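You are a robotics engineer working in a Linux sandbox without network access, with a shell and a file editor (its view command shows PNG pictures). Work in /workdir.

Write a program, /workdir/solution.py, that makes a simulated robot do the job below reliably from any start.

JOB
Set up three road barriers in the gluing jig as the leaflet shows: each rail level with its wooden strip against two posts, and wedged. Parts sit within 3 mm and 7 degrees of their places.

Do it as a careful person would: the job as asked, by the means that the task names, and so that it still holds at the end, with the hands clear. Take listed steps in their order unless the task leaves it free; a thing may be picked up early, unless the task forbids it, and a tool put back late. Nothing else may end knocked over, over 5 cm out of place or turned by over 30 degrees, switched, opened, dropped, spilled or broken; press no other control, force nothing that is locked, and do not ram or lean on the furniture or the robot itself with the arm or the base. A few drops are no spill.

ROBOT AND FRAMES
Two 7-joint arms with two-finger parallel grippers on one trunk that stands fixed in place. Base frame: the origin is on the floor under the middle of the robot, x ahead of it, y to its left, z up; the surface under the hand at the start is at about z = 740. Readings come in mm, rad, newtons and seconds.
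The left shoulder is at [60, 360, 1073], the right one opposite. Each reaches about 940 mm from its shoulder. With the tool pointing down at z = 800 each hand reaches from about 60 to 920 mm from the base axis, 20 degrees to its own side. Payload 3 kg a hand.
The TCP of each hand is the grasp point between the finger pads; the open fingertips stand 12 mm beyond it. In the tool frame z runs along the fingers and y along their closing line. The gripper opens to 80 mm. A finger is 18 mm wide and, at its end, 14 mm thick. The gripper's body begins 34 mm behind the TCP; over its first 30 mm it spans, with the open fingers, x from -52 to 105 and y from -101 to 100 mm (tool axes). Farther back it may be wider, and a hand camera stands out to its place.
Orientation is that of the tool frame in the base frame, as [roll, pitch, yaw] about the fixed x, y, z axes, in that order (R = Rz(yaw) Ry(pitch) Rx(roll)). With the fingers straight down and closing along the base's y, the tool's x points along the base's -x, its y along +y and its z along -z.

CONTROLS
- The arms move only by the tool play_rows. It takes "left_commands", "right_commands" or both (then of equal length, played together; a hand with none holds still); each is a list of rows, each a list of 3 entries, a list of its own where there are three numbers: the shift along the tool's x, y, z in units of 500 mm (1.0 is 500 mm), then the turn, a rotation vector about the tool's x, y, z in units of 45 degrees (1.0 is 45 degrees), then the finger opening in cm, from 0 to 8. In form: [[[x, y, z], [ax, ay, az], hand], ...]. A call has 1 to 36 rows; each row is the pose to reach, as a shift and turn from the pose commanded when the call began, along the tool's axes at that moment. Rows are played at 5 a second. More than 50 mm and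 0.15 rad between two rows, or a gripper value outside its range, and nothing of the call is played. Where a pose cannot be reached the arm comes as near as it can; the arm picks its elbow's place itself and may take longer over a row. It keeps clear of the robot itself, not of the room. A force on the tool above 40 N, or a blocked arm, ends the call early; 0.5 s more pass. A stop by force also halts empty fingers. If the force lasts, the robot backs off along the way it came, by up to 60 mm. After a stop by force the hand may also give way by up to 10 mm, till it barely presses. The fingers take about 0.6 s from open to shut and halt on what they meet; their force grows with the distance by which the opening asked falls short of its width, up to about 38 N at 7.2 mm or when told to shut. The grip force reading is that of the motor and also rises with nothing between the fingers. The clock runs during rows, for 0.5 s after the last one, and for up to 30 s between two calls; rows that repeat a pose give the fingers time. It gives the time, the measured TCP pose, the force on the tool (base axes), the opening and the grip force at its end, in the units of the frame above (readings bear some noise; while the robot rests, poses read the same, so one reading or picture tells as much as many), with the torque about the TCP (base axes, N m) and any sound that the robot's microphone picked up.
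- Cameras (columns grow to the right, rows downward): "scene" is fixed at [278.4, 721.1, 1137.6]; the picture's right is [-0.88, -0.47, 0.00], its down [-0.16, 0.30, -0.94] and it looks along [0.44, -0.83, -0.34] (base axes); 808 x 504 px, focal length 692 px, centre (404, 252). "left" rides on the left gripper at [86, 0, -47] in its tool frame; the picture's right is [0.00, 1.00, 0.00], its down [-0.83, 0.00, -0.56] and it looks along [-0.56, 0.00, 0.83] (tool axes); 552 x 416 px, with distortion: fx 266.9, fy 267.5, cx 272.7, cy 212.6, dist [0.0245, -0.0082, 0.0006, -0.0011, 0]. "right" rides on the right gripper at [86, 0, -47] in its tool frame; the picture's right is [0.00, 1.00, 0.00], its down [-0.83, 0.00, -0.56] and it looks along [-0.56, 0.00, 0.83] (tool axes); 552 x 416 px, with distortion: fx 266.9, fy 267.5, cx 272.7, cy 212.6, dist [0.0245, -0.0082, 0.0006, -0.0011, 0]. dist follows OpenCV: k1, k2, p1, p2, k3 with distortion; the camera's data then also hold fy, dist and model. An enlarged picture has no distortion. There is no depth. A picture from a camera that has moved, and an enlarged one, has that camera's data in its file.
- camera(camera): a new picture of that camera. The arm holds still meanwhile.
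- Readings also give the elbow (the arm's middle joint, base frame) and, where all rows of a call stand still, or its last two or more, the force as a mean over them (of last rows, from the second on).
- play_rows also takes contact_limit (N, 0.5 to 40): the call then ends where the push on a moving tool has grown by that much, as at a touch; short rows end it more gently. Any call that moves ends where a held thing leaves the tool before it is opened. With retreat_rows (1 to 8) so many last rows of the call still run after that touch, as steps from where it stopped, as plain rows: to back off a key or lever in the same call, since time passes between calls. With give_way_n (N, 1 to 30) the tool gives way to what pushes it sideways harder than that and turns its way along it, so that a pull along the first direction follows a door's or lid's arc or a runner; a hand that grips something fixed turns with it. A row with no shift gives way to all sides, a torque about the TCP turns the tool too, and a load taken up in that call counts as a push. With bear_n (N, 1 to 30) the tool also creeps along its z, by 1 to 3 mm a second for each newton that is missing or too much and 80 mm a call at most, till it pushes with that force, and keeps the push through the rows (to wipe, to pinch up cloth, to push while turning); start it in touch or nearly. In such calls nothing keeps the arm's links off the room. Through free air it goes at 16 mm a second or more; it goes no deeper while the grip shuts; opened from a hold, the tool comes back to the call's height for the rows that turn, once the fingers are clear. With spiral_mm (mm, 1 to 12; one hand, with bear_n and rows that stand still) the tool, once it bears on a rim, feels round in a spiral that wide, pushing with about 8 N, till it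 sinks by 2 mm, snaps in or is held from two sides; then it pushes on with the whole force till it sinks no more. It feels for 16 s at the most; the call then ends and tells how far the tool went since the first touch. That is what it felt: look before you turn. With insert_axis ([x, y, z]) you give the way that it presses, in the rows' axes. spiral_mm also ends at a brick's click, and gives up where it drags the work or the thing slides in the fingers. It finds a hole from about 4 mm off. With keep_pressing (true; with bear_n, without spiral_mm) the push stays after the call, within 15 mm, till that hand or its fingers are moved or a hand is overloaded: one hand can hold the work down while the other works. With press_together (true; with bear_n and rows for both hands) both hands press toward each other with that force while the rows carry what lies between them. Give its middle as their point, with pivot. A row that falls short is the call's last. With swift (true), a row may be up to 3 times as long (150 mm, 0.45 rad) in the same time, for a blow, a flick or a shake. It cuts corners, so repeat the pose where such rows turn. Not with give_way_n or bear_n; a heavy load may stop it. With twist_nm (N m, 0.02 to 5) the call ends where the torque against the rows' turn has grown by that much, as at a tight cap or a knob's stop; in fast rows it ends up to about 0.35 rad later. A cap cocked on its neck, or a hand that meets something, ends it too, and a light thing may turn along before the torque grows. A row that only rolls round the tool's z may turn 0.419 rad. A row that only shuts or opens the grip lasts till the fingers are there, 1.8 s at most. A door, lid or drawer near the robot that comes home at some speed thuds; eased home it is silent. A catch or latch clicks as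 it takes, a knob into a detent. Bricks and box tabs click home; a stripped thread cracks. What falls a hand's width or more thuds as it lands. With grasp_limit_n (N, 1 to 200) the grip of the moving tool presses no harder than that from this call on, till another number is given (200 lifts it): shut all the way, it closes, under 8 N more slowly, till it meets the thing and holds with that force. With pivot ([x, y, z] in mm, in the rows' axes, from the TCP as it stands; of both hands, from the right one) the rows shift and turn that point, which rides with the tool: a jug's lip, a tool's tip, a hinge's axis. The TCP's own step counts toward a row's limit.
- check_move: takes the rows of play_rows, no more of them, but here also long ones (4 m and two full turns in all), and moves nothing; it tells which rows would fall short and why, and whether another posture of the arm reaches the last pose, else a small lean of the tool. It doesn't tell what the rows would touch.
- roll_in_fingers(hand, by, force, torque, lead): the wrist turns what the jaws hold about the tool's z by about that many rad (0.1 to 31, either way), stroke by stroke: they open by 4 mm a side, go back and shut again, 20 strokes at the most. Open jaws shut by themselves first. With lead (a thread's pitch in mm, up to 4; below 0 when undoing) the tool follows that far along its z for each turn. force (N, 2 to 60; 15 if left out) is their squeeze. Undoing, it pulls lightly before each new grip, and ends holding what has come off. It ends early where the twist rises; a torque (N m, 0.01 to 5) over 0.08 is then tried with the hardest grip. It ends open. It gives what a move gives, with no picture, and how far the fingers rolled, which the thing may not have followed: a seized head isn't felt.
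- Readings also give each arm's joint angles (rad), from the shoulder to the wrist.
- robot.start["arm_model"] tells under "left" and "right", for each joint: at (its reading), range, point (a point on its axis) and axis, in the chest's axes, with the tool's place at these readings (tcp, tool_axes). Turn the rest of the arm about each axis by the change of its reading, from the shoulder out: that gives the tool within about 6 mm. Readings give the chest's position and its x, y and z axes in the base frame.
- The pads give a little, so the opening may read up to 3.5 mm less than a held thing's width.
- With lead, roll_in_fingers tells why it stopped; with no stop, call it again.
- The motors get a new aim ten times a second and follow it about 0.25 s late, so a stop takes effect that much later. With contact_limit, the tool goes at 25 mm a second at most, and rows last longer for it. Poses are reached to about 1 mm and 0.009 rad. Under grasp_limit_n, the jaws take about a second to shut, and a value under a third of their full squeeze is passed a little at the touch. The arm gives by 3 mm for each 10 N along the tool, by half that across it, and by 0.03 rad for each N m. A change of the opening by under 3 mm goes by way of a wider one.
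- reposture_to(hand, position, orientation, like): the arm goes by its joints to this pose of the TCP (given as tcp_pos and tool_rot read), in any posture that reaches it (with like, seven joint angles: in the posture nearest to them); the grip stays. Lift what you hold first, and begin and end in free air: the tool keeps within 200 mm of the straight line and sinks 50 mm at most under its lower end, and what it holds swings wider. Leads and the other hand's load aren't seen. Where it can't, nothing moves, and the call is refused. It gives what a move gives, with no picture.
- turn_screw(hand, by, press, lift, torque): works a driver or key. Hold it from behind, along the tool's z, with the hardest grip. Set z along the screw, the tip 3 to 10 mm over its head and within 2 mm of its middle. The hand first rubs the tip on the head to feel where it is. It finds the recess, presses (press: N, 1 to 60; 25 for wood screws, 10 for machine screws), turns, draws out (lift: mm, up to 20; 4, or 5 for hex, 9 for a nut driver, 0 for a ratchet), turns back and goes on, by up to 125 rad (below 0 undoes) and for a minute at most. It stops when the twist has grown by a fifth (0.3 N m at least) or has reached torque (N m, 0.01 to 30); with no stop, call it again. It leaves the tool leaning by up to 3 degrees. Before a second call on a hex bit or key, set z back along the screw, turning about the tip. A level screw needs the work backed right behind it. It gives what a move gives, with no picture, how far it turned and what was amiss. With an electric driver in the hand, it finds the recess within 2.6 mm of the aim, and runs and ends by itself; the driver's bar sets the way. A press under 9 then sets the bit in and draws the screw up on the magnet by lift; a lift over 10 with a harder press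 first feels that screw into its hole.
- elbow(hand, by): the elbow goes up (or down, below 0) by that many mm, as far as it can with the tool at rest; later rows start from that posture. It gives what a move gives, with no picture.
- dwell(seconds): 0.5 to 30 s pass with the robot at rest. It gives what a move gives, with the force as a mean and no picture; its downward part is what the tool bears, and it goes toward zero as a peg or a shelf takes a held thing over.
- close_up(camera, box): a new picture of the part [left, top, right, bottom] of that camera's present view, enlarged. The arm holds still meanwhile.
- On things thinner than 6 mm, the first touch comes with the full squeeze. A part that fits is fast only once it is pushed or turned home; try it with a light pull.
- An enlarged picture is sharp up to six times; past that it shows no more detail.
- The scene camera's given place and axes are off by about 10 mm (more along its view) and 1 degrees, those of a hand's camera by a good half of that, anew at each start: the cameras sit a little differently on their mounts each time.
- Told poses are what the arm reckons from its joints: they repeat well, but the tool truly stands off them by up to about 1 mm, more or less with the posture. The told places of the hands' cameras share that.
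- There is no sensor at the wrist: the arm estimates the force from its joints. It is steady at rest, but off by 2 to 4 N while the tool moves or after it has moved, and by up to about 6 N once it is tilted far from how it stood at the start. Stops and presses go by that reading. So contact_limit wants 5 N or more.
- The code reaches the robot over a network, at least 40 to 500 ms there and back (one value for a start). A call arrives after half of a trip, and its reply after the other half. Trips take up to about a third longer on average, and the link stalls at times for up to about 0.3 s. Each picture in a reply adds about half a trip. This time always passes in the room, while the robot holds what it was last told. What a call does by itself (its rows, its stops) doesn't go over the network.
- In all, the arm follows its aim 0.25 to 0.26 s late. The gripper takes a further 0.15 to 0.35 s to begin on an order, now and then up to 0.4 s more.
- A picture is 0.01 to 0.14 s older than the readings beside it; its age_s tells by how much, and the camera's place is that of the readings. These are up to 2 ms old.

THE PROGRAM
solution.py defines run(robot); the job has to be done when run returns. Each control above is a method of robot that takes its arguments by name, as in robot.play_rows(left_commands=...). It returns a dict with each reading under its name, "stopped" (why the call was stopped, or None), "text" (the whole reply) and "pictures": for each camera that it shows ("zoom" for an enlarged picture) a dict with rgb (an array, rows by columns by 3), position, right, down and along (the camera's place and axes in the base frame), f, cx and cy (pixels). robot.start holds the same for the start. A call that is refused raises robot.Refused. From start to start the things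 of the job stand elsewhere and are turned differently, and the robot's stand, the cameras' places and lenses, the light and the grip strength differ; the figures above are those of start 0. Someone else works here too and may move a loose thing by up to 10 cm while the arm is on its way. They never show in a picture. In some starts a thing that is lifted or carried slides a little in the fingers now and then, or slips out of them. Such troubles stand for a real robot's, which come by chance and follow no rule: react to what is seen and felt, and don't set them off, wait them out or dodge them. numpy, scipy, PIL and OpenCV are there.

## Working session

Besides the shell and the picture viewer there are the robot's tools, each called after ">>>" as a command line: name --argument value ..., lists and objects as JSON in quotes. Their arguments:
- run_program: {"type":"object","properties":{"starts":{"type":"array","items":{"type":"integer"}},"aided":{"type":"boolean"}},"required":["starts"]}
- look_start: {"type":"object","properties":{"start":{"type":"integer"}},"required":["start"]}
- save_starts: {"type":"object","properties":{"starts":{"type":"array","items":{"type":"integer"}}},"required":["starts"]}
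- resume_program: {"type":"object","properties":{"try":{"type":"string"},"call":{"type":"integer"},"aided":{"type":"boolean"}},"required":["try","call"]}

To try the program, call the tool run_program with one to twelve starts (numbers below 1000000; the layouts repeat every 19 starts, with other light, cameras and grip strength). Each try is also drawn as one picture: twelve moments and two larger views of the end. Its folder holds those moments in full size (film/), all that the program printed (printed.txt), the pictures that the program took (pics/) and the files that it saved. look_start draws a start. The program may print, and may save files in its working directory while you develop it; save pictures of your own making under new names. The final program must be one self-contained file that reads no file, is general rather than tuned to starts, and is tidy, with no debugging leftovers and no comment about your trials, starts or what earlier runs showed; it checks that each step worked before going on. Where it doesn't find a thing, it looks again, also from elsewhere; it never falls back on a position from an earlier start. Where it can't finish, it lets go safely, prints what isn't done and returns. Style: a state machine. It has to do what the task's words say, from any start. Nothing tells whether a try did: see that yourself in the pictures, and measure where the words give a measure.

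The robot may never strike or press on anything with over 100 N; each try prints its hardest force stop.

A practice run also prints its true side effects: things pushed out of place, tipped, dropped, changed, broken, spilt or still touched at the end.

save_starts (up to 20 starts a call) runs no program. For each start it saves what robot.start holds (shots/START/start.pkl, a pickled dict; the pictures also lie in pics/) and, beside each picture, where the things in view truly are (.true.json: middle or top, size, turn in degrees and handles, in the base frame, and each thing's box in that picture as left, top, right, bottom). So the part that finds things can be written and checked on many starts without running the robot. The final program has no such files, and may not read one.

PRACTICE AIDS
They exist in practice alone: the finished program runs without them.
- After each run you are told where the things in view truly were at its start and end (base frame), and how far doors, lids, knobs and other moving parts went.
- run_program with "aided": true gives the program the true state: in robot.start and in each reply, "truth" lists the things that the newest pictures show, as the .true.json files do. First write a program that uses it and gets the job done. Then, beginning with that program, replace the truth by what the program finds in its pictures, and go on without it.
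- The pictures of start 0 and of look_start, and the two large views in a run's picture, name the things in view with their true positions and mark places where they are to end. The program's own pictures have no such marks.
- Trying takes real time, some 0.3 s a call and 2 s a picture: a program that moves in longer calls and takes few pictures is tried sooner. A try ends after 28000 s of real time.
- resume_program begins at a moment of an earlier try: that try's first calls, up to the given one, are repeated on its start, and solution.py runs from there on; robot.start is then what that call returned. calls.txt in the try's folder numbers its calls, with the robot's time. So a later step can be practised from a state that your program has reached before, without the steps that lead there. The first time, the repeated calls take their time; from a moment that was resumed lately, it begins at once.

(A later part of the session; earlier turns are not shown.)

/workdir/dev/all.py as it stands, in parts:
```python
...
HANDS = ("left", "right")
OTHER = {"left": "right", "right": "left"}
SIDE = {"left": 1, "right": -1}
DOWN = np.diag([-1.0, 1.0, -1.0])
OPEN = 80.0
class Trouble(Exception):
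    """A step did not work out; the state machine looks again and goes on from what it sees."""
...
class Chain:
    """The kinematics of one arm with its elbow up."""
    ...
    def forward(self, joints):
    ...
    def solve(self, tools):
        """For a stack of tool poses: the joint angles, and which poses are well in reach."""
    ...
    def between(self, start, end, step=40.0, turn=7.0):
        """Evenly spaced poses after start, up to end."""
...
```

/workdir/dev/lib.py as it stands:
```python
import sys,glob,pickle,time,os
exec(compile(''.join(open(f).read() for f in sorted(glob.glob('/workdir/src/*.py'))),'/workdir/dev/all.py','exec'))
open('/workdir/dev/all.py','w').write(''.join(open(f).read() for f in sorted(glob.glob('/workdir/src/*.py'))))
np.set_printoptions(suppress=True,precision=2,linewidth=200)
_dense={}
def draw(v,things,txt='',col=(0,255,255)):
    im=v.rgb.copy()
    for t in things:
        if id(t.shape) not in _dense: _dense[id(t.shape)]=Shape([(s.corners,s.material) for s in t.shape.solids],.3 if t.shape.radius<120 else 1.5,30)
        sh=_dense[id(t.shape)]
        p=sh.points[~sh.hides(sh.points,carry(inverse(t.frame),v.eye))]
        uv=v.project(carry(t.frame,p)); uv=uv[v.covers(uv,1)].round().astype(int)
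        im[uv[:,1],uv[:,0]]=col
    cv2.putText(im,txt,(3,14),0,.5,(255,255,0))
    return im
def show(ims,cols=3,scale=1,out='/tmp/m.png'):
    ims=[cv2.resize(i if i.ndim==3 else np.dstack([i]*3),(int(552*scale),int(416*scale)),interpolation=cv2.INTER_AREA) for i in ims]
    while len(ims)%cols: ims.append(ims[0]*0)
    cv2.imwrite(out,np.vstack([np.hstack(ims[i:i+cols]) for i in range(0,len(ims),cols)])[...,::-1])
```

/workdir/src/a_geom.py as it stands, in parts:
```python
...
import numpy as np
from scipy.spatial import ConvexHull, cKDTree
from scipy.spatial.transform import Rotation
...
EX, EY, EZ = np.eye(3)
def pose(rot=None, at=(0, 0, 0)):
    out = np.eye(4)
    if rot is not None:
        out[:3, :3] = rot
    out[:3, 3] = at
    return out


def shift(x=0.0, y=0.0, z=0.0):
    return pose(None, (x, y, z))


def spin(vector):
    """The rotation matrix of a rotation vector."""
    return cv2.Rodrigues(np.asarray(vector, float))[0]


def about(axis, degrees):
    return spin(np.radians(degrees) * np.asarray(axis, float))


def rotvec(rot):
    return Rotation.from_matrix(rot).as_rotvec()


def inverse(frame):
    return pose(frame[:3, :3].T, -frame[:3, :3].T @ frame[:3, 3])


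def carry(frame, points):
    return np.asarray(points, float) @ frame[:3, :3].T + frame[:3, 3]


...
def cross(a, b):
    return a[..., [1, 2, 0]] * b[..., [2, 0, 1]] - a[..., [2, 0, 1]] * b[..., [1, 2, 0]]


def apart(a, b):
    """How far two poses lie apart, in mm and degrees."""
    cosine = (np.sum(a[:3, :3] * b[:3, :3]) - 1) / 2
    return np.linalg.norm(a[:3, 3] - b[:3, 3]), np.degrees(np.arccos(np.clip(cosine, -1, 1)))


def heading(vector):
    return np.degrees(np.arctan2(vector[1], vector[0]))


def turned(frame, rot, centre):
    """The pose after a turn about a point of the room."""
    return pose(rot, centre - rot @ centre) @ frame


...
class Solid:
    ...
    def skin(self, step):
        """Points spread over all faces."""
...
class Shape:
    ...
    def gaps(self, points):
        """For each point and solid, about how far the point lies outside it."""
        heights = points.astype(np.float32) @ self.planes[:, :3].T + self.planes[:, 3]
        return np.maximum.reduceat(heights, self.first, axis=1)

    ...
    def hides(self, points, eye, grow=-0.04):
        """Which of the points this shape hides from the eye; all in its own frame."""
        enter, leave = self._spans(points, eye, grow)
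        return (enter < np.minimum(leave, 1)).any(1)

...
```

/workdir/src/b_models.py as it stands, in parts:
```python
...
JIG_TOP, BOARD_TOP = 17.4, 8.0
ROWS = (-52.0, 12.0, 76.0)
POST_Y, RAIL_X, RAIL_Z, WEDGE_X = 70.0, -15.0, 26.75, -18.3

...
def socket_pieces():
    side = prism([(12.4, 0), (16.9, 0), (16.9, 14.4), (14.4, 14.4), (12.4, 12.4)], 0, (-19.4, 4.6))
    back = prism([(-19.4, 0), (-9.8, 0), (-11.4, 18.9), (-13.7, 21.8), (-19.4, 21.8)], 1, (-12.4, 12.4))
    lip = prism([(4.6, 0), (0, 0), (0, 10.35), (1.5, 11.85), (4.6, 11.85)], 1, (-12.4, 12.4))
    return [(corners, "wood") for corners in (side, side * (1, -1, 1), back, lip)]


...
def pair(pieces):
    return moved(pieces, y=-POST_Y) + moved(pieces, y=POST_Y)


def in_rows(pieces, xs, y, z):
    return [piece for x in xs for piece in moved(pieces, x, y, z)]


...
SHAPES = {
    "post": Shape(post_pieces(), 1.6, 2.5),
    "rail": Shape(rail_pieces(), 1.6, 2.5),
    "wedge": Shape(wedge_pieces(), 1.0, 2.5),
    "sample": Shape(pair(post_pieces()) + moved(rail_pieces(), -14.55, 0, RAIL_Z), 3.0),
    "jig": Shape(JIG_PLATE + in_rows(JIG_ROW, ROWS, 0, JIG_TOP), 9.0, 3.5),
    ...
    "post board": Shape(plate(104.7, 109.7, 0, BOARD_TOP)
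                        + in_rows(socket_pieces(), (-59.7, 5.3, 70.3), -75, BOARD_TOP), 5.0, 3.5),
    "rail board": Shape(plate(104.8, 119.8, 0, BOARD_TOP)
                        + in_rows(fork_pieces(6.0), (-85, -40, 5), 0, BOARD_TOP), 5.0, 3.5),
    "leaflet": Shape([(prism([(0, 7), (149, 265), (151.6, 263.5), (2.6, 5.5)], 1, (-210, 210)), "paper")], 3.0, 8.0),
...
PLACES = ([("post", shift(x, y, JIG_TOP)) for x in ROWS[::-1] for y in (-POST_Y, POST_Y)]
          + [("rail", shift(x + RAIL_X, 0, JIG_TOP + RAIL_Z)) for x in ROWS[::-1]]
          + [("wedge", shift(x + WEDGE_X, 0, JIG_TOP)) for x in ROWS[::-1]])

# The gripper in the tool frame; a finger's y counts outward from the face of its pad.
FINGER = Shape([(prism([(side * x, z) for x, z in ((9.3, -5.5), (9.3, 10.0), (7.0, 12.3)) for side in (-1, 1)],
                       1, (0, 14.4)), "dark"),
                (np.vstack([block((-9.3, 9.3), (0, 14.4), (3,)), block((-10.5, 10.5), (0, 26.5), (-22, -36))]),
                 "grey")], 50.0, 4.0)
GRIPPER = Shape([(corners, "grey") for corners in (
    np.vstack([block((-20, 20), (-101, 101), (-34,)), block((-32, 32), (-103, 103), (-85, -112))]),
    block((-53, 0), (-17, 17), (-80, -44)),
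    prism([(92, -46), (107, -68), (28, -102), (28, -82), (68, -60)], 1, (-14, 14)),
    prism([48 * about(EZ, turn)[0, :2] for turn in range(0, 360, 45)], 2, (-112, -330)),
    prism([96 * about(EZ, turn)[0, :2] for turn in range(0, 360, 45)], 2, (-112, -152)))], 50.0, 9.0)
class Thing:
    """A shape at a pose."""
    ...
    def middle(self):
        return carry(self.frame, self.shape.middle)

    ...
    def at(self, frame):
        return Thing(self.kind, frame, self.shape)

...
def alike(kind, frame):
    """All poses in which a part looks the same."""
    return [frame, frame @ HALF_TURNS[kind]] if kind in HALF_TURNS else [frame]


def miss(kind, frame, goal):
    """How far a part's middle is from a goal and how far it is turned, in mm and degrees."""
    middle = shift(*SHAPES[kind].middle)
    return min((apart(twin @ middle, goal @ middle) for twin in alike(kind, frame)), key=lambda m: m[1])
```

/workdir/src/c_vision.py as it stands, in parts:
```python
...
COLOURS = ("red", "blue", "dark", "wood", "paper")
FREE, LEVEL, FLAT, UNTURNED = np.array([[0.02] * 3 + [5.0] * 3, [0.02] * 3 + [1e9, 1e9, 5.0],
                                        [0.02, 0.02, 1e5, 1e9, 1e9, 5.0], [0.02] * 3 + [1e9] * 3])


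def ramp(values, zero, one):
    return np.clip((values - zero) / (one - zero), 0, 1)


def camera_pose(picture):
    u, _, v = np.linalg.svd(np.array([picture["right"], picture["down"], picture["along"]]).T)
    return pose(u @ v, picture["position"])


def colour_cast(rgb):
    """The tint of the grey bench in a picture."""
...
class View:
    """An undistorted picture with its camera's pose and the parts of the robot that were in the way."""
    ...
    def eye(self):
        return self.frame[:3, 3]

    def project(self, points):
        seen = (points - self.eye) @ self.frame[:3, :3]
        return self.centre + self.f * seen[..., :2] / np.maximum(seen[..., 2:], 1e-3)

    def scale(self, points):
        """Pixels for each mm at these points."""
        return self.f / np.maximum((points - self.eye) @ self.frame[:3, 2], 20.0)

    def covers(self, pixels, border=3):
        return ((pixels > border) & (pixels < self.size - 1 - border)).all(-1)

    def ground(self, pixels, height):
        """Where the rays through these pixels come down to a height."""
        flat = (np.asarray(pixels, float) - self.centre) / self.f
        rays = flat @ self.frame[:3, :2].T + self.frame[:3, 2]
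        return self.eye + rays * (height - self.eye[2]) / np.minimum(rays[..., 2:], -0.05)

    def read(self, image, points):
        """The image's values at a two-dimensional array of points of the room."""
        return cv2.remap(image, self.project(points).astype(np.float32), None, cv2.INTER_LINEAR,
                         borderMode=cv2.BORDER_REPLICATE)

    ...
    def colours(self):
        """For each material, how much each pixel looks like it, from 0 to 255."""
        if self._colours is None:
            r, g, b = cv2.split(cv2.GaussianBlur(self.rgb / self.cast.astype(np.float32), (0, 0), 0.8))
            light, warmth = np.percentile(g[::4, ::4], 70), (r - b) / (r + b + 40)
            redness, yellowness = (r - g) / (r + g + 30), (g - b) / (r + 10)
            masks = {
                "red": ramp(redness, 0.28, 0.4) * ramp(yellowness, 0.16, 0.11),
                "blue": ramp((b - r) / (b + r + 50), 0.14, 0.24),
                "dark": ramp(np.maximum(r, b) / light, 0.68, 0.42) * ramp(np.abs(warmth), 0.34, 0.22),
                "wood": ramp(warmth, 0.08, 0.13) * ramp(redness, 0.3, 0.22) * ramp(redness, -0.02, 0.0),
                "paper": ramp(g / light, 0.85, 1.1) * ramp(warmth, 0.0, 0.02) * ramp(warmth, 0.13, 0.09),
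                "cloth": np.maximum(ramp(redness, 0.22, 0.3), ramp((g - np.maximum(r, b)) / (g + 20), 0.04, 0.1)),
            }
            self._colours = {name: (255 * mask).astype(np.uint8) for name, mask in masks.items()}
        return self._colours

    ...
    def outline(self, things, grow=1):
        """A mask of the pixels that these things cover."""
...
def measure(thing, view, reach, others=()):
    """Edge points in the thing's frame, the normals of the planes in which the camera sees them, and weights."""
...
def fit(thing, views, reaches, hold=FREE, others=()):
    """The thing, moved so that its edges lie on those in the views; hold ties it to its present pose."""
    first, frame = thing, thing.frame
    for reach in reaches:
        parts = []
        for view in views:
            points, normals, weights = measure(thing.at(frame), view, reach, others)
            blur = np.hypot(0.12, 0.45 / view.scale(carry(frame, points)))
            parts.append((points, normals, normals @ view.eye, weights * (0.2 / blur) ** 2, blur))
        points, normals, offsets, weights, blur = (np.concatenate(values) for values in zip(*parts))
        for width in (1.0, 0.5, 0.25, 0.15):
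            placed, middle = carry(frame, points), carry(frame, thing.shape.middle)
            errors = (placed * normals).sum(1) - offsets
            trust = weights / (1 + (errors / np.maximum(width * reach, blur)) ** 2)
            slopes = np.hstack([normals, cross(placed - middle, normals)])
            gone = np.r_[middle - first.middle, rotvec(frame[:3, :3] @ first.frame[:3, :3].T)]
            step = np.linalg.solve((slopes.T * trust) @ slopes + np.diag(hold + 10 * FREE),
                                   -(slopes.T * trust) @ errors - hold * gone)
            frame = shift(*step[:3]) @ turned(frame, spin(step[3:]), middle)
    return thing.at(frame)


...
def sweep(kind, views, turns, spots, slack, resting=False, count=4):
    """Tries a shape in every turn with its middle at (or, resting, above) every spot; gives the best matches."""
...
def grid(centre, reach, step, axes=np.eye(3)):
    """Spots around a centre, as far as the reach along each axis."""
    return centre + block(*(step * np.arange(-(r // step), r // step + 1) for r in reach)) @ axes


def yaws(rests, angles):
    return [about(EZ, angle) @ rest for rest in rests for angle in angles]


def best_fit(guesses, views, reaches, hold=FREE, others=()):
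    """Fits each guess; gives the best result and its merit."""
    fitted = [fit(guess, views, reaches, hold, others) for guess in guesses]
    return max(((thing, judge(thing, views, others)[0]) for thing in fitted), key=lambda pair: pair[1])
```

View /tmp/m.png

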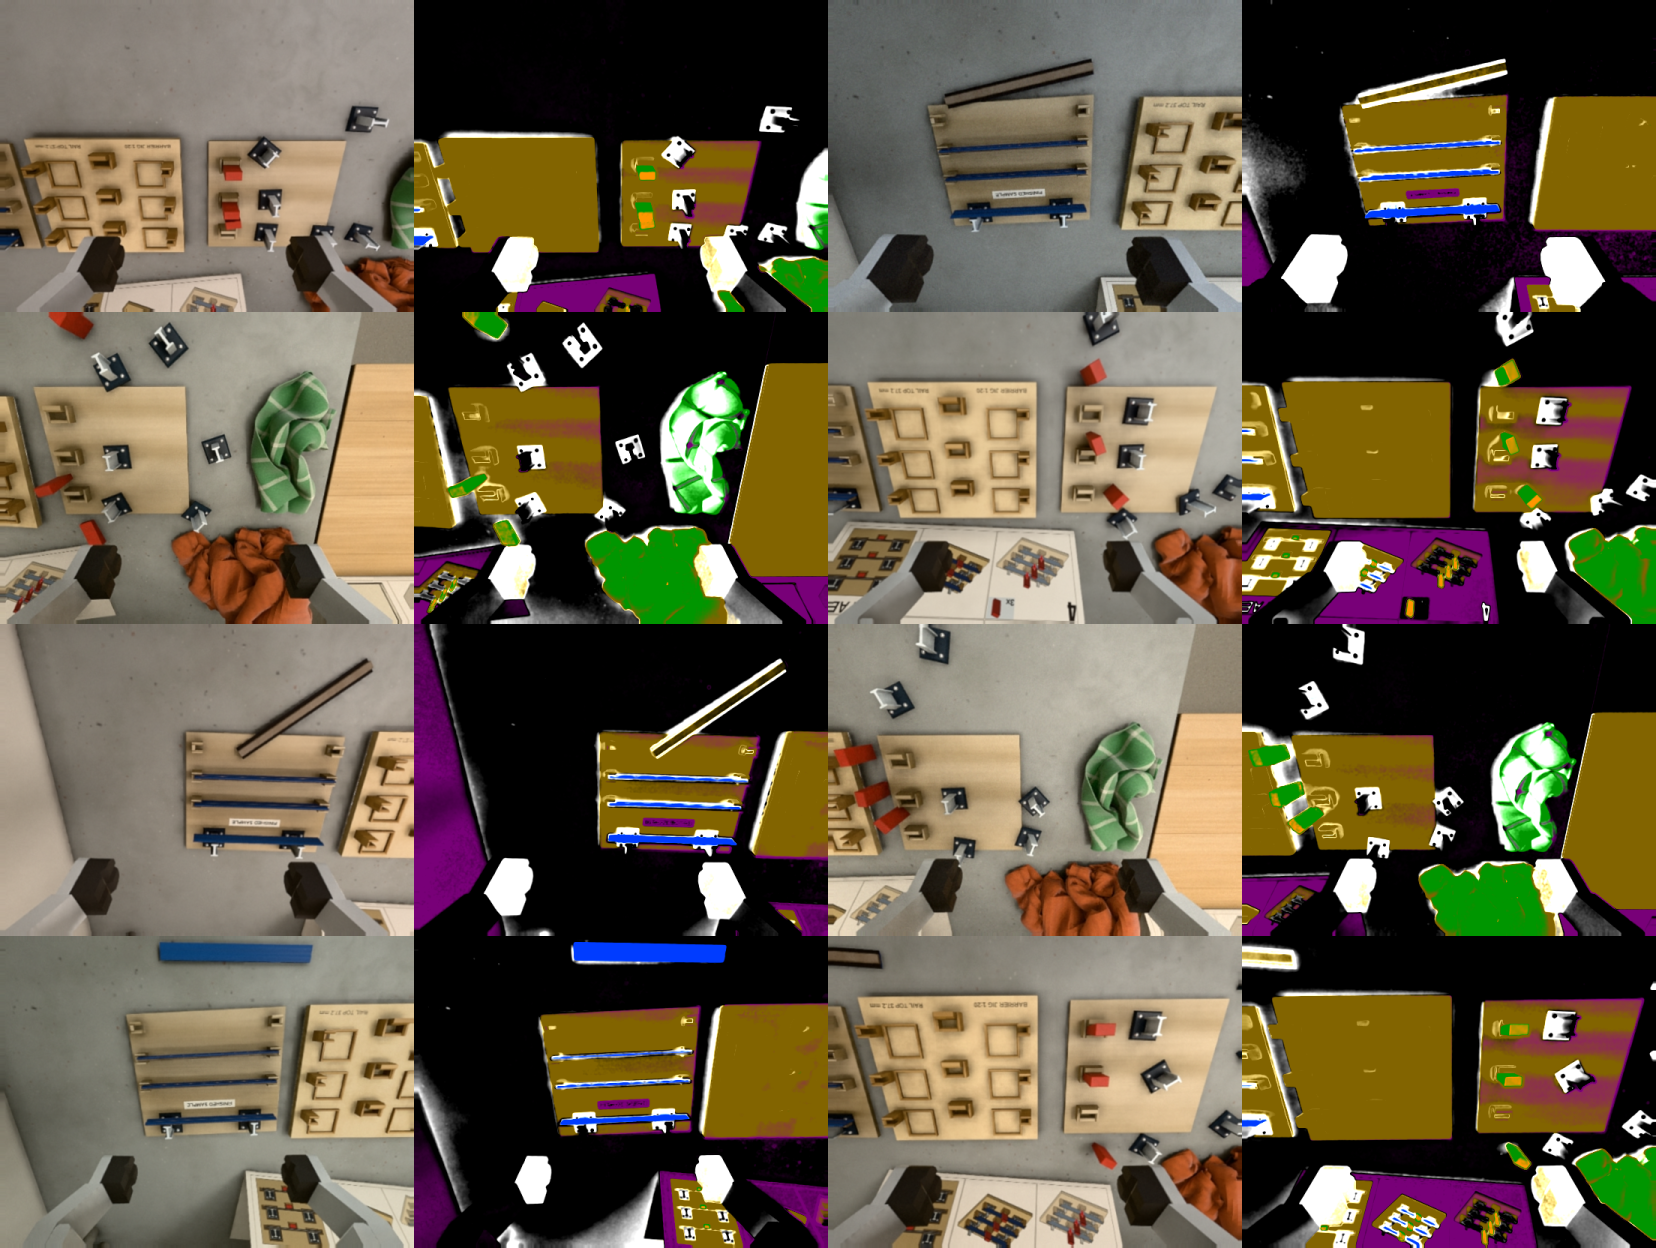

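```bash
cd /workdir && export OMP_NUM_THREADS=1 && cat >> dev/lib.py <<'E'
KINDS={'large barrier post':'post','large barrier rail':'rail','red wedge':'wedge','finished sample barrier':'sample','gluing jig':'jig','post board':'post board','rail board':'rail board','barrier leaflet':'leaflet'}
def truths(s):
    seen={}
    for d in pickle.load(open(f'/workdir/runs/006_start{s}/log.pkl','rb')):
        for t in d['truth']:
            if 'centre' in t: seen[(t['name'],tuple(round(c/4) for c in t['centre']))]=t
    return list(seen.values())
def as_thing(t):
    k=KINDS[t['name']]; R=about(EZ,t['yaw']+90); th=Thing(k,pose(R,np.array(t['centre'])-R@SHAPES[k].middle)); th.tilt=t['tilt']
    if not t['tilt'] and k!='rail': th.frame[2,3]=t['foot_top_z'][0]
    return th
def old_mount(s,h):
    P=pickle.load(open(f'/workdir/runs/006_start{s}/cal.pk','rb')); h=h[0]
    return pose(spin(np.array([P[h+k] for k in 'abc'])/200),[P[h+k] for k in 'xyz'])
E
cat > /tmp/c2.py <<'E'
exec(open('/workdir/dev/lib.py').read())
pc=lambda a:np.percentile(a,[3,15,50,85,97])
for s in(0,1,2,3,4,7):
    h='left'; T=truths(s); th=[as_thing(t) for t in T if t['name'] in KINDS and not t['tilt']]
    D=[d for f in sorted(glob.glob(f'runs/006_start{s}/p*.pkl')) for d in[pickle.load(open(f,'rb'))] if d['hand']==h]
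    cast=colour_cast(D[0]['pic']['rgb']); S={k:[] for k in('wedgeF','wedgeZ','shirtF','postF','postZ')}
    for d in D[5:]:
        v=View(d['pic'],h,old_mount(s,h),cast,[]); z='F' if 'dist' in d['pic'] else 'Z'
        im=cv2.GaussianBlur(v.rgb/cast.astype(np.float32),(0,0),.8); L=np.percentile(im[::4,::4,1],70); r,g,b=cv2.split(im)
        F=np.dstack([(r-g)/(r+g+30),(g-b)/(r+10),(g-b)/(r-b+10),np.maximum(r,b)/L,r/L,(r-b)/(r+b+40)])
        red=cv2.erode(((r-g)/(r+g+30)>.2).astype(np.uint8),np.ones((3,3)))>0
        w=v.outline([t for t in th if t.kind=='wedge'],0)
        S['wedge'+z].append(F[(cv2.erode(w,np.ones((5,5)))>0)&red])
        if z=='F':
            g_=v.ground(np.dstack(np.meshgrid(np.arange(552),np.arange(416))),760); S['shirtF'].append(F[red&(g_[...,1]>th[0].middle[1]*0+300)&(g_[...,1]<560)])
        for t in th:
            if t.kind=='post':
                p=t.shape.skin[(t.shape.skin[:,2]>6)&(t.shape.skin[:,2]<7)&(np.abs(t.shape.skin[:,:2]).max(1)>15)]; p=carry(t.frame,p[~t.shape.hides(p+(0,0,2.1),carry(inverse(t.frame),v.eye),2)])
                uv=v.project(p); uv=uv[v.covers(uv)].round().astype(int); S['post'+z].append(F[uv[:,1],uv[:,0]])
    for k,a in S.items():
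        a=np.vstack(a); print(s,k,*[pc(a[:,i]) for i in((4,5) if 'post' in k else(0,1,2))])
E
python3 /tmp/c2.py
```

```text
0 wedgeF [0.39 0.43 0.48 0.5  0.54] [0.09 0.11 0.16 0.2  0.22] [0.1  0.14 0.18 0.21 0.23]
0 wedgeZ [0.39 0.43 0.47 0.5  0.52] [0.08 0.1  0.14 0.2  0.22] [0.11 0.12 0.16 0.21 0.23]
0 shirtF [0.26 0.29 0.31 0.34 0.37] [0.16 0.22 0.27 0.3  0.32] [0.22 0.28 0.31 0.33 0.34]
0 postF [0.09 0.13 0.22 0.45 0.7 ] [-0.14 -0.11 -0.05  0.1   0.15]
0 postZ [0.09 0.12 0.22 0.33 0.69] [-0.15 -0.12 -0.08  0.05  0.17]
1 wedgeF [0.38 0.43 0.48 0.5  0.52] [0.07 0.11 0.18 0.2  0.22] [0.11 0.14 0.19 0.21 0.22]
1 wedgeZ [0.38 0.4  0.47 0.5  0.51] [0.07 0.09 0.19 0.21 0.23] [0.1  0.12 0.2  0.22 0.24]
1 shirtF [0.26 0.29 0.31 0.33 0.36] [0.16 0.22 0.26 0.3  0.32] [0.22 0.29 0.32 0.33 0.35]
1 postF [0.11 0.14 0.23 0.41 0.61] [-0.16 -0.12 -0.07 -0.01  0.08]
1 postZ [0.12 0.15 0.27 0.41 0.48] [-0.19 -0.12 -0.08 -0.04  0.05]
2 wedgeF [0.38 0.41 0.47 0.5  0.52] [0.07 0.09 0.17 0.19 0.2 ] [0.1  0.12 0.17 0.2  0.21]
2 wedgeZ [0.39 0.41 0.47 0.51 0.53] [0.07 0.09 0.17 0.19 0.21] [0.09 0.11 0.18 0.2  0.22]
2 shirtF [0.25 0.3  0.32 0.35 0.37] [0.14 0.21 0.25 0.28 0.3 ] [0.21 0.26 0.3  0.31 0.32]
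2 postF [0.1  0.15 0.28 0.54 0.84] [-0.19 -0.13 -0.05  0.07  0.18]
2 postZ [0.12 0.17 0.25 0.34 0.74] [-0.19 -0.15 -0.09 -0.03  0.21]
3 wedgeF [0.36 0.42 0.48 0.5  0.51] [0.05 0.12 0.18 0.2  0.22] [0.08 0.15 0.19 0.21 0.23]
3 wedgeZ [0.36 0.41 0.47 0.5  0.51] [0.05 0.1  0.18 0.21 0.23] [0.08 0.14 0.19 0.22 0.24]
3 shirtF [0.24 0.29 0.31 0.34 0.37] [0.14 0.22 0.26 0.31 0.32] [0.23 0.28 0.31 0.33 0.35]
3 postF [0.09 0.14 0.29 0.58 0.91] [-0.15 -0.12 -0.05 -0.    0.1 ]
3 postZ [0.1  0.12 0.23 0.45 0.94] [-0.22 -0.16 -0.08 -0.02  0.12]
4 wedgeF [0.37 0.39 0.47 0.5  0.51] [0.06 0.08 0.16 0.2  0.22] [0.08 0.11 0.17 0.21 0.23]
4 wedgeZ [0.36 0.38 0.47 0.5  0.51] [0.05 0.07 0.15 0.21 0.23] [0.08 0.1  0.17 0.22 0.24]
4 shirtF [0.24 0.29 0.31 0.34 0.36] [0.14 0.21 0.25 0.3  0.32] [0.22 0.27 0.31 0.32 0.34]
4 postF [0.1  0.14 0.23 0.42 0.61] [-0.17 -0.12 -0.05  0.01  0.06]
4 postZ [0.07 0.12 0.22 0.42 0.49] [-0.2  -0.16 -0.08 -0.03  0.04]
7 wedgeF [0.34 0.38 0.45 0.48 0.49] [0.05 0.08 0.17 0.2  0.22] [0.08 0.11 0.19 0.22 0.23]
7 wedgeZ [0.35 0.39 0.45 0.48 0.5 ] [0.05 0.08 0.19 0.21 0.23] [0.08 0.11 0.2  0.22 0.24]
7 shirtF [0.25 0.28 0.3  0.33 0.35] [0.15 0.2  0.24 0.29 0.31] [0.23 0.28 0.3  0.33 0.34]
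7 postF [0.11 0.15 0.29 0.52 0.94] [-0.17 -0.11 -0.05  0.01  0.11]
7 postZ [0.17 0.22 0.3  0.41 0.83] [-0.17 -0.1  -0.07 -0.02  0.13]
```

```bash
cd /workdir && export OMP_NUM_THREADS=1 && python3 - <<'E'
s=open('src/c_vision.py').read()
s=s.replace('''(g - b) / (r + 10)
''','''(g - b) / (np.abs(r - b) + 10)
            greenness = ramp((g - np.maximum(r, b)) / (g + 30), 0.04, 0.1)
''')
s=s.replace('''ramp(redness, 0.28, 0.4) * ramp(yellowness, 0.16, 0.11)''','''ramp(redness, 0.18, 0.3) * ramp(redness - yellowness, 0.1, 0.18)''')
s=s.replace('''ramp(np.maximum(r, b) / light, 0.68, 0.42) * ramp(np.abs(warmth), 0.34, 0.22)''','''ramp(r / light, 0.58, 0.3) * ramp(np.abs(warmth), 0.34, 0.22) * (1 - greenness)''')
s=s.replace('''ramp((b - r) / (b + r + 50), 0.14, 0.24)''','''ramp(warmth, -0.17, -0.27)''')
s=s.replace('''np.maximum(ramp(redness, 0.22, 0.3), ramp((g - np.maximum(r, b)) / (g + 20), 0.04, 0.1))''','''np.maximum(greenness, ramp(redness, 0.17, 0.24) * ramp(redness - yellowness, 0.16, 0.1))''')
s=s.replace('''FREE, LEVEL, FLAT, UNTURNED = np.array([[0.02] * 3 + [5.0] * 3, [0.02] * 3 + [1e9, 1e9, 5.0],
                                        [0.02, 0.02, 1e5, 1e9, 1e9, 5.0], [0.02] * 3 + [1e9] * 3])
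''','''
# How stiffly a fit is tied to its first pose: three shifts, then three turns.
FREE = np.diag([0.02, 0.02, 0.02, 5.0, 5.0, 5.0])
FLAT = np.diag([0.02, 0.02, 1e5, 1e9, 1e9, 5.0])
UNTURNED = np.diag([0.02, 0.02, 0.02, 1e9, 1e9, 1e9])
''')
s=s.replace("np.diag(hold + 10 * FREE)","hold + 10 * FREE").replace("hold * gone","hold @ gone")
open('src/c_vision.py','w').write(s)
E
cat > src/e_rig.py <<'E'
class Rig:
    """The robot's controls and cameras, in terms of poses."""

    CAMERA = pose(np.array([[0, -0.8269, -0.56235], [1, 0, 0], [0, -0.56235, 0.8269]]), (85.65, 0, -47.75))

    def __init__(self, robot):
        self.robot, self.readings = robot, dict(robot.start)
        chest = np.array(robot.start["chest position"])
        self.chains = {hand: Chain(robot.start["arm_model"][hand], chest, SIDE[hand]) for hand in HANDS}
        self.aims = {hand: self.reading(hand) for hand in HANDS}
        self.openings = {hand: OPEN for hand in HANDS}
        self.mounts = {hand: np.eye(4) for hand in HANDS}
        self.casts, self.lenses = {}, {}

    def reading(self, hand):
        return pose(Rotation.from_euler("xyz", self.readings[hand + "_tool_rot"]).as_matrix(),
                    self.readings[hand + "_tcp_pos"])

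    def width(self, hand):
        return self.readings[hand + "_grip_width"]

    def force(self, hand):
        return np.array(self.readings[hand + "_force"])

    def fingers(self, hand, tool):
        return [Thing("finger", tool @ pose(about(EZ, turn)) @ shift(y=self.width(hand) / 2), FINGER)
                for turn in (0, 180)]

    def gripper(self, hand):
        return [Thing("gripper", self.aims[hand], GRIPPER)] + self.fingers(hand, self.aims[hand])

    def _learn(self, hand, tool, share):
        """Draws the record of the commanded pose toward a reading, unless the tool is being pushed."""
        if np.linalg.norm(self.force(hand)) < 3.5:
            error = inverse(self.aims[hand]) @ tool
            self.aims[hand] = self.aims[hand] @ pose(spin(share * rotvec(error[:3, :3])), share * error[:3, 3])

    def play(self, hand, path, **options):
        """Plays a list of poses; tells whether the robot stopped before the end."""
        for first in range(0, len(path), 20):
            poses = [self.aims[hand]] + list(path[first:first + 20])
            steps = [inverse(poses[0]) @ goal for goal in poses[1:]]
            rows = [[(step[:3, 3] / 500).tolist(), (np.degrees(rotvec(step[:3, :3])) / 45).tolist(),
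                     float(self.openings[hand]) / 10] for step in steps]
            try:
                self.readings.update(self.robot.play_rows(**{hand + "_commands": rows}, **options))
            except self.robot.Refused as refusal:
                raise Trouble(f"a move was refused: {refusal}")
            tool = self.reading(hand)
            if self.readings["stopped"]:
                way = [a @ pose(spin(share * rotvec(a[:3, :3].T @ b[:3, :3])), share * (inverse(a) @ b)[:3, 3])
                       for a, b in zip(poses, poses[1:]) for share in np.linspace(0, 1, 40)]
                nearest = min(way, key=lambda frame: sum(apart(frame, tool)))
                self.aims[hand] = nearest if max(apart(nearest, tool)) < 3 else tool
                return True
            if max(apart(poses[-1], tool)) > 3 + 0.4 * np.linalg.norm(self.force(hand)):
                self.aims[hand] = tool
                raise Trouble(f"the {hand} arm fell short of its aim")
            self.aims[hand] = poses[-1]
            self._learn(hand, tool, 0.15)
        return False

    def line(self, hand, goal, step=25.0):
        return self.chains[hand].between(self.aims[hand], goal, step)

    def move(self, hand, path):
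        if self.play(hand, path + path[-1:]):
            raise Trouble(f"the {hand} arm was stopped: {self.readings['stopped']}")

    def feel(self, hand, goals, limit):
        """Goes slowly by way of these poses; tells whether it touched something."""
        legs = zip([self.aims[hand]] + goals, goals)
        path = [frame for leg in legs for frame in self.chains[hand].between(*leg, 10.0, 3.0)]
        return self.play(hand, path, contact_limit=limit)

    def grip(self, hand, opening):
        self.openings[hand] = min(opening, OPEN)
        self.play(hand, [self.aims[hand]] * 4)

    def _view(self, hand, picture):
        tool = camera_pose(picture) @ inverse(self.CAMERA)
        self._learn(hand, tool, 0.25)
        view = View(picture, hand, self.mounts[hand], self.casts[hand],
                    self.fingers(hand, tool) + self.gripper(OTHER[hand]))
        view.tool = tool
        return view

    def look(self, hand):
        picture = self.robot.camera(camera=hand)["pictures"][hand]
        if hand not in self.casts:
            self.casts[hand] = colour_cast(np.asarray(picture["rgb"], np.uint8))
        view = self._view(hand, picture)
        self.lenses[hand] = view.f, view.centre, view.size
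        return view

    def zoom(self, hand, points, margin=10.0):
        """An enlarged picture of these points, with a margin in mm."""
        f, centre, size = self.lenses[hand]
        seen = carry(inverse(self.aims[hand] @ self.CAMERA @ self.mounts[hand]), points)
        depth = np.maximum(seen[:, 2:], 10)
        low = np.clip((centre + f * (seen[:, :2] - margin) / depth).min(0), 0, size)
        high = np.clip((centre + f * (seen[:, :2] + margin) / depth).max(0), 0, size)
        half = size / 2 * max(((high - low) / size).max(), 1 / 6)
        middle = np.clip((low + high) / 2, half, size - half)
        box = np.r_[middle - half, middle + half].round().tolist()
        return self._view(hand, self.robot.close_up(camera=hand, box=box)["pictures"]["zoom"])

    def raise_elbow(self, hand):
        """Brings back up an elbow that the arm has let sink."""
        chain = self.chains[hand]
        wanted = chain.forward(chain.solve(self.aims[hand])[0])[2][0, 3, 2] - self.readings[hand + "_elbow"][2]
        if wanted > 60:
            try:
                self.readings.update(self.robot.elbow(hand=hand, by=float(min(wanted, 300))))
            except self.robot.Refused:
                pass


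def camera_station(eye, yaw, pitch):
    """The tool pose that puts the hand camera at a place, looking pitch degrees ahead of straight down."""
    rot = about(EZ, yaw) @ about(EY, 34.2 - pitch) @ DOWN
    return pose(rot, np.asarray(eye, float) - rot @ Rig.CAMERA[:3, 3])


def camera_aimed(target, distance, yaw, pitch):
    return camera_station(target + distance * about(EZ, yaw) @ about(EY, -pitch) @ EZ, yaw, pitch)


def solve_mounts(sightings, jig):
    """The cameras' true mounts and the jig's pose that agree best with all pictures of jaws and jig."""
    terms = []
    for view, thing in sightings:
        points, normals, weights = measure(thing, view, 0.8)
        errors = ((carry(thing.frame, points) - view.eye) * normals).sum(1)
        weights = weights / (1 + (errors / 0.25) ** 2)
        weights = np.sqrt(weights / max(weights.sum(), 30)) * (4 if thing.kind == "jaws" else 1)
        terms.append((view, thing.kind, points, normals @ view.frame[:3, :3] * weights[:, None]))

    def unpack(values):
        mounts = {hand: pose(spin(six[3:] / 300), six[:3]) for hand, six in zip(HANDS, values[:12].reshape(2, 6))}
        return mounts, jig.frame @ pose(spin(EZ * values[15] / 100), values[12:15])

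    def errors(values):
        mounts, frame = unpack(values)
        return np.concatenate([0.02 * values] + [
            (carry(inverse(view.told @ mounts[view.hand]) @ (frame if kind == "jig" else view.tool), points)
             * normals).sum(1) for view, kind, points, normals in terms])

    return unpack(least_squares(errors, np.zeros(16)).x)


E
sed -i 's/^from scipy.spatial import/from scipy.optimize import least_squares\nfrom scipy.spatial import/' src/a_geom.py
cat > src/f_bench.py <<'E'
# ---------------------------------------------------------------- what is known of the bench

NEEDED = {"post": 6, "rail": 3, "wedge": 3}
SURE, LIKELY = 0.68, 0.5
UPRIGHT = np.eye(3)
LYING = {"post": [about(EY, 103.5), about(EX, 112)],
         "rail": [about(EY, 90), about(EY, -90)],
         "wedge": [about(EY, 90), about(EY, -84), about(EX, 90), about(EX, -90)]}


def tilt(frame):
    return np.degrees(np.arccos(np.clip(frame[2, 2], -1, 1)))


def leaning(angles, directions):
    return [about(about(EZ, direction) @ EX, angle) for angle in angles for direction in directions]


class Bench:
    """The fixtures, the parts and the cloths, as last seen."""

    def __init__(self):
        self.table = 740.0
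        self.fixtures, self.parts, self.cloth = {}, [], np.zeros((0, 3))

    @property
    def jig(self):
        return self.fixtures["jig"]

    def things(self, without=None):
        return [thing for thing in list(self.fixtures.values()) + self.parts if thing is not without]

    def goal(self, place):
        return self.jig.frame @ PLACES[place][1]

    def place_of(self, part):
        """The place in the jig in which a part sits well, if any."""
        for place, (kind, _) in enumerate(PLACES):
            if kind == part.kind:
                distance, angle = miss(kind, part.frame, self.goal(place))
                if distance < 2.2 and angle < (1.2 if kind == "rail" else 4.5):
                    return place
        return None

    def loose(self):
        return [part for part in self.parts if self.place_of(part) is None]

    def empty_places(self):
        return sorted(set(range(len(PLACES))) - {self.place_of(part) for part in self.parts})

    def missing(self):
        return [kind for kind, count in NEEDED.items() if sum(part.kind == kind for part in self.parts) < count]

    def floor(self, points):
        """The points brought down to the table or board under them."""
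        points = np.array(points, float)
        points[:, 2] = self.table
        for name, top in (("post board", BOARD_TOP), ("rail board", BOARD_TOP), ("jig", JIG_TOP)):
            if name in self.fixtures:
                board = self.fixtures[name]
                over = (np.abs(carry(inverse(board.frame), points)) < board.shape.high)[:, :2].all(1)
                points[over, 2] = self.table + top
        return points

    def seats(self, kind):
        """The poses that holders give to a part of this kind."""
        frames = [self.goal(place) for place in range(len(PLACES)) if PLACES[place][0] == kind]
        for name, held, frame in HOLDERS:
            if held == kind and name in self.fixtures:
                frames.append(self.fixtures[name].frame @ frame)
        if kind == "rail":
            frames += [frame @ pose(about(EZ, 180)) for frame in frames]
        return [Thing(kind, frame) for frame in frames]

    def has_room_for(self, thing, without=None):
        """Whether a thing could truly be there: on the bench, and not inside another."""
        skin = thing.skin[::3]
        return -4 < thing.bottom - self.table < 75 and not any(
            (other.gaps(skin) < (0.5 if other.kind in NEEDED or other.kind == "sample" else -2.5)).mean() > 0.25
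            for other in self.things(without)
            if np.linalg.norm(other.middle - thing.middle) < other.shape.radius + thing.shape.radius)

    def find_fixture(self, name, views, centre, reach, angles, slack):
        """Searches a part of the table for a board or the leaflet; gives it, or None."""
        spots = grid(np.r_[centre[:2], self.table], (*reach, 0), slack * 1.5)
        guesses = []
        for rough in sweep(name, views, yaws([UPRIGHT], angles), spots, slack, True, 3):
            spots = grid(np.r_[rough.middle[:2], self.table], (slack * 2, slack * 2, 0), slack / 2)
            guesses += sweep(name, views, yaws([rough.frame[:3, :3]], range(-6, 7, 2)), spots, slack / 2, True, 1)
        for guess in guesses:
            guess.frame[2, 3] = self.table
        return best_fit(guesses, views, (slack, 3, 1.5), FLAT, self.things(self.fixtures.get(name)))

    def carve_cloth(self, views):
        """Keeps as an obstacle all space that shows cloth in several views and bare bench in none."""
        cells = grid(np.array([700, 0, self.table + 84]), (420, 720, 80), 8.0)
        votes = np.zeros(len(cells))
        for view in views:
            cloth = cv2.morphologyEx((view.colours["cloth"] > 127).astype(np.uint8), cv2.MORPH_OPEN, np.ones((3, 3)))
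            cloth = cv2.dilate(cv2.morphologyEx(cloth, cv2.MORPH_CLOSE, np.ones((11, 11))), np.ones((3, 3)))
            hidden = view.outline(view.blockers, 8) | view.outline(self.parts + self.soft_things())
            vote = np.where(cloth > 0, 1, np.where(hidden > 0, 0, -100))
            pixels = view.project(cells)
            inside = view.covers(pixels)
            votes[inside] += vote[tuple(pixels[inside].round().astype(int).T[::-1])]
        self.cloth = cells[votes >= 3]

    def soft_things(self):
        return [self.fixtures["leaflet"]] if "leaflet" in self.fixtures else []

    def blobs(self, view, colour):
        """Patches of a colour that nothing known accounts for, each as points on the bench, largest first."""
        known = [thing for thing in self.things() if "wood" not in thing.shape.materials]
        cloth = cv2.morphologyEx((view.colours["cloth"] > 127).astype(np.uint8), cv2.MORPH_OPEN, np.ones((7, 7)))
        taken = view.outline(known, 3) | view.outline(view.blockers, 6) | cv2.dilate(cloth, np.ones((5, 5)))
        mask = ((view.colours[colour] > 190) & (taken == 0)).astype(np.uint8)
        count, labels = cv2.connectedComponents(cv2.dilate(mask, np.ones((5, 5))))
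        found = []
        for label in range(1, count):
            points = view.ground(np.argwhere((labels == label) & (mask > 0))[:, ::-1],
                                 self.table + (28 if colour == "red" else 12))
            middle = points.mean(0)
            area = len(points) / view.scale(middle) ** 2
            if 60 < area < 9000 and 260 < middle[0] < 980 and abs(middle[1]) < 680:
                found.append((area, points))
        return [points for _, points in sorted(found, key=lambda pair: -pair[0])]

    def recognise(self, kind, views, patch, without=None, thorough=False):
        """The part of this kind that best explains a patch, and its merit; likely poses are tried first."""
        others, centre = self.things(without), patch.mean(0)
        if kind == "rail":
            run = heading(np.linalg.eigh(np.cov(patch[:, :2].T))[1][:, 1])
            axes = about(EZ, run).T
            spare = np.clip((230 - np.ptp(patch @ axes[0])) / 2, 25, 90)
            spots = grid(centre, (spare, 22, 0), 2.0, axes)
            angles = [run + side + nudge for side in (-90, 90) for nudge in (-3, -1.5, 0, 1.5, 3)]
            rounds = [yaws([UPRIGHT] + LYING[kind], angles),
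                      yaws([about(EY, roll) for roll in (-65, -35, 35, 65)], angles)]
        else:
            spots = grid(centre, (36, 36, 0), 3.0)
            angles = range(0, 360, 12)
            upright = yaws([UPRIGHT], angles[:15] if kind == "post" else angles)
            rounds = [upright, yaws(LYING[kind], angles), yaws(leaning((14,), range(0, 360, 60)), angles)]
            if thorough:
                rounds.append(yaws(leaning(range(35, 180, 24), range(0, 360, 30)), angles[::2]))
        spots, best = self.floor(spots), (None, 0.0)
        for turns in [None] + rounds:
            if turns is None:
                guesses = [seat for seat in self.seats(kind) if seat.gaps(patch[::5]).min() < 15]
            else:
                guesses = sweep(kind, views, turns, spots, 1.8, True, 5)
            for guess in guesses:
                found = self.refit(guess, views, (1.5, 1, 0.6) if turns is None else (4, 2, 1, 0.6), others)
                if found[1] > best[1] and self.has_room_for(found[0], without):
                    best = found
            if best[1] > SURE:
                break
        return self.either_way(best, views, others)

    def refit(self, guess, views, reaches, others):
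        """Fits a part freely and, where it nearly rests flat, resting flat; gives the better with its merit."""
        free, merit = best_fit([guess], views, reaches, FREE, others)
        ups = [twin[2, :3] for rest in [UPRIGHT] + LYING[guess.kind] for twin in alike(guess.kind, pose(rest))]
        up = max((free.frame[:3, :3] @ up for up in ups), key=lambda up: up[2])
        if up[2] > 0.985:
            flat = free.at(turned(free.frame, spin(cross(up, EZ)), free.middle))
            levels = [seat.bottom for seat in self.seats(guess.kind) if np.linalg.norm(seat.middle - flat.middle) < 6]
            drop = flat.bottom - (levels[0] if levels else self.floor([flat.middle])[0, 2])
            if abs(drop) < 7:
                ray = flat.middle - views[-1].eye
                flat = flat.at(shift(*ray * drop / max(-ray[2], 10)) @ flat.frame)
                flat, flat_merit = best_fit([flat], views, (1.5, 0.8), FLAT, others)
                if flat_merit > merit - 0.04:
                    return flat, flat_merit
        return free, merit - 0.04

    def either_way(self, found, views, others):
        """A wedge looks much the same after half a turn about its length; gives the better of the two."""
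        part = found[0]
        if part is None or part.kind != "wedge":
            return found
        flipped = part.at(part.frame @ turned(np.eye(4), about(EY, -6) @ about(EZ, 180), np.array([-5.6, 0, 26])))
        return max(found, self.refit(flipped, views, (2, 1, 0.6), others), key=lambda pair: pair[1])


E
python3 - <<'E'
s=open('/workdir/src/b_models.py').read()
s=s.replace("POST_Y, RAIL_X","WEDGE_HOLDERS, RAIL_HOLDERS = (-59.7, 5.3, 70.3), (-85.0, -40.0, 5.0)\nPOST_Y, RAIL_X",1)
s=s.replace("in_rows(socket_pieces(), (-59.7, 5.3, 70.3),","in_rows(socket_pieces(), WEDGE_HOLDERS,").replace("(-85, -40, 5)","RAIL_HOLDERS")
s=s.replace('''
# The gripper in''','''HOLDERS = ([("post board", "wedge", shift(x, -75, BOARD_TOP)) for x in WEDGE_HOLDERS]
           + [("rail board", "rail", shift(x, 0, BOARD_TOP + 16.5)) for x in RAIL_HOLDERS])

# The gripper in''')
open('/workdir/src/b_models.py','w').write(s)
E
```

```text
(no output)
```

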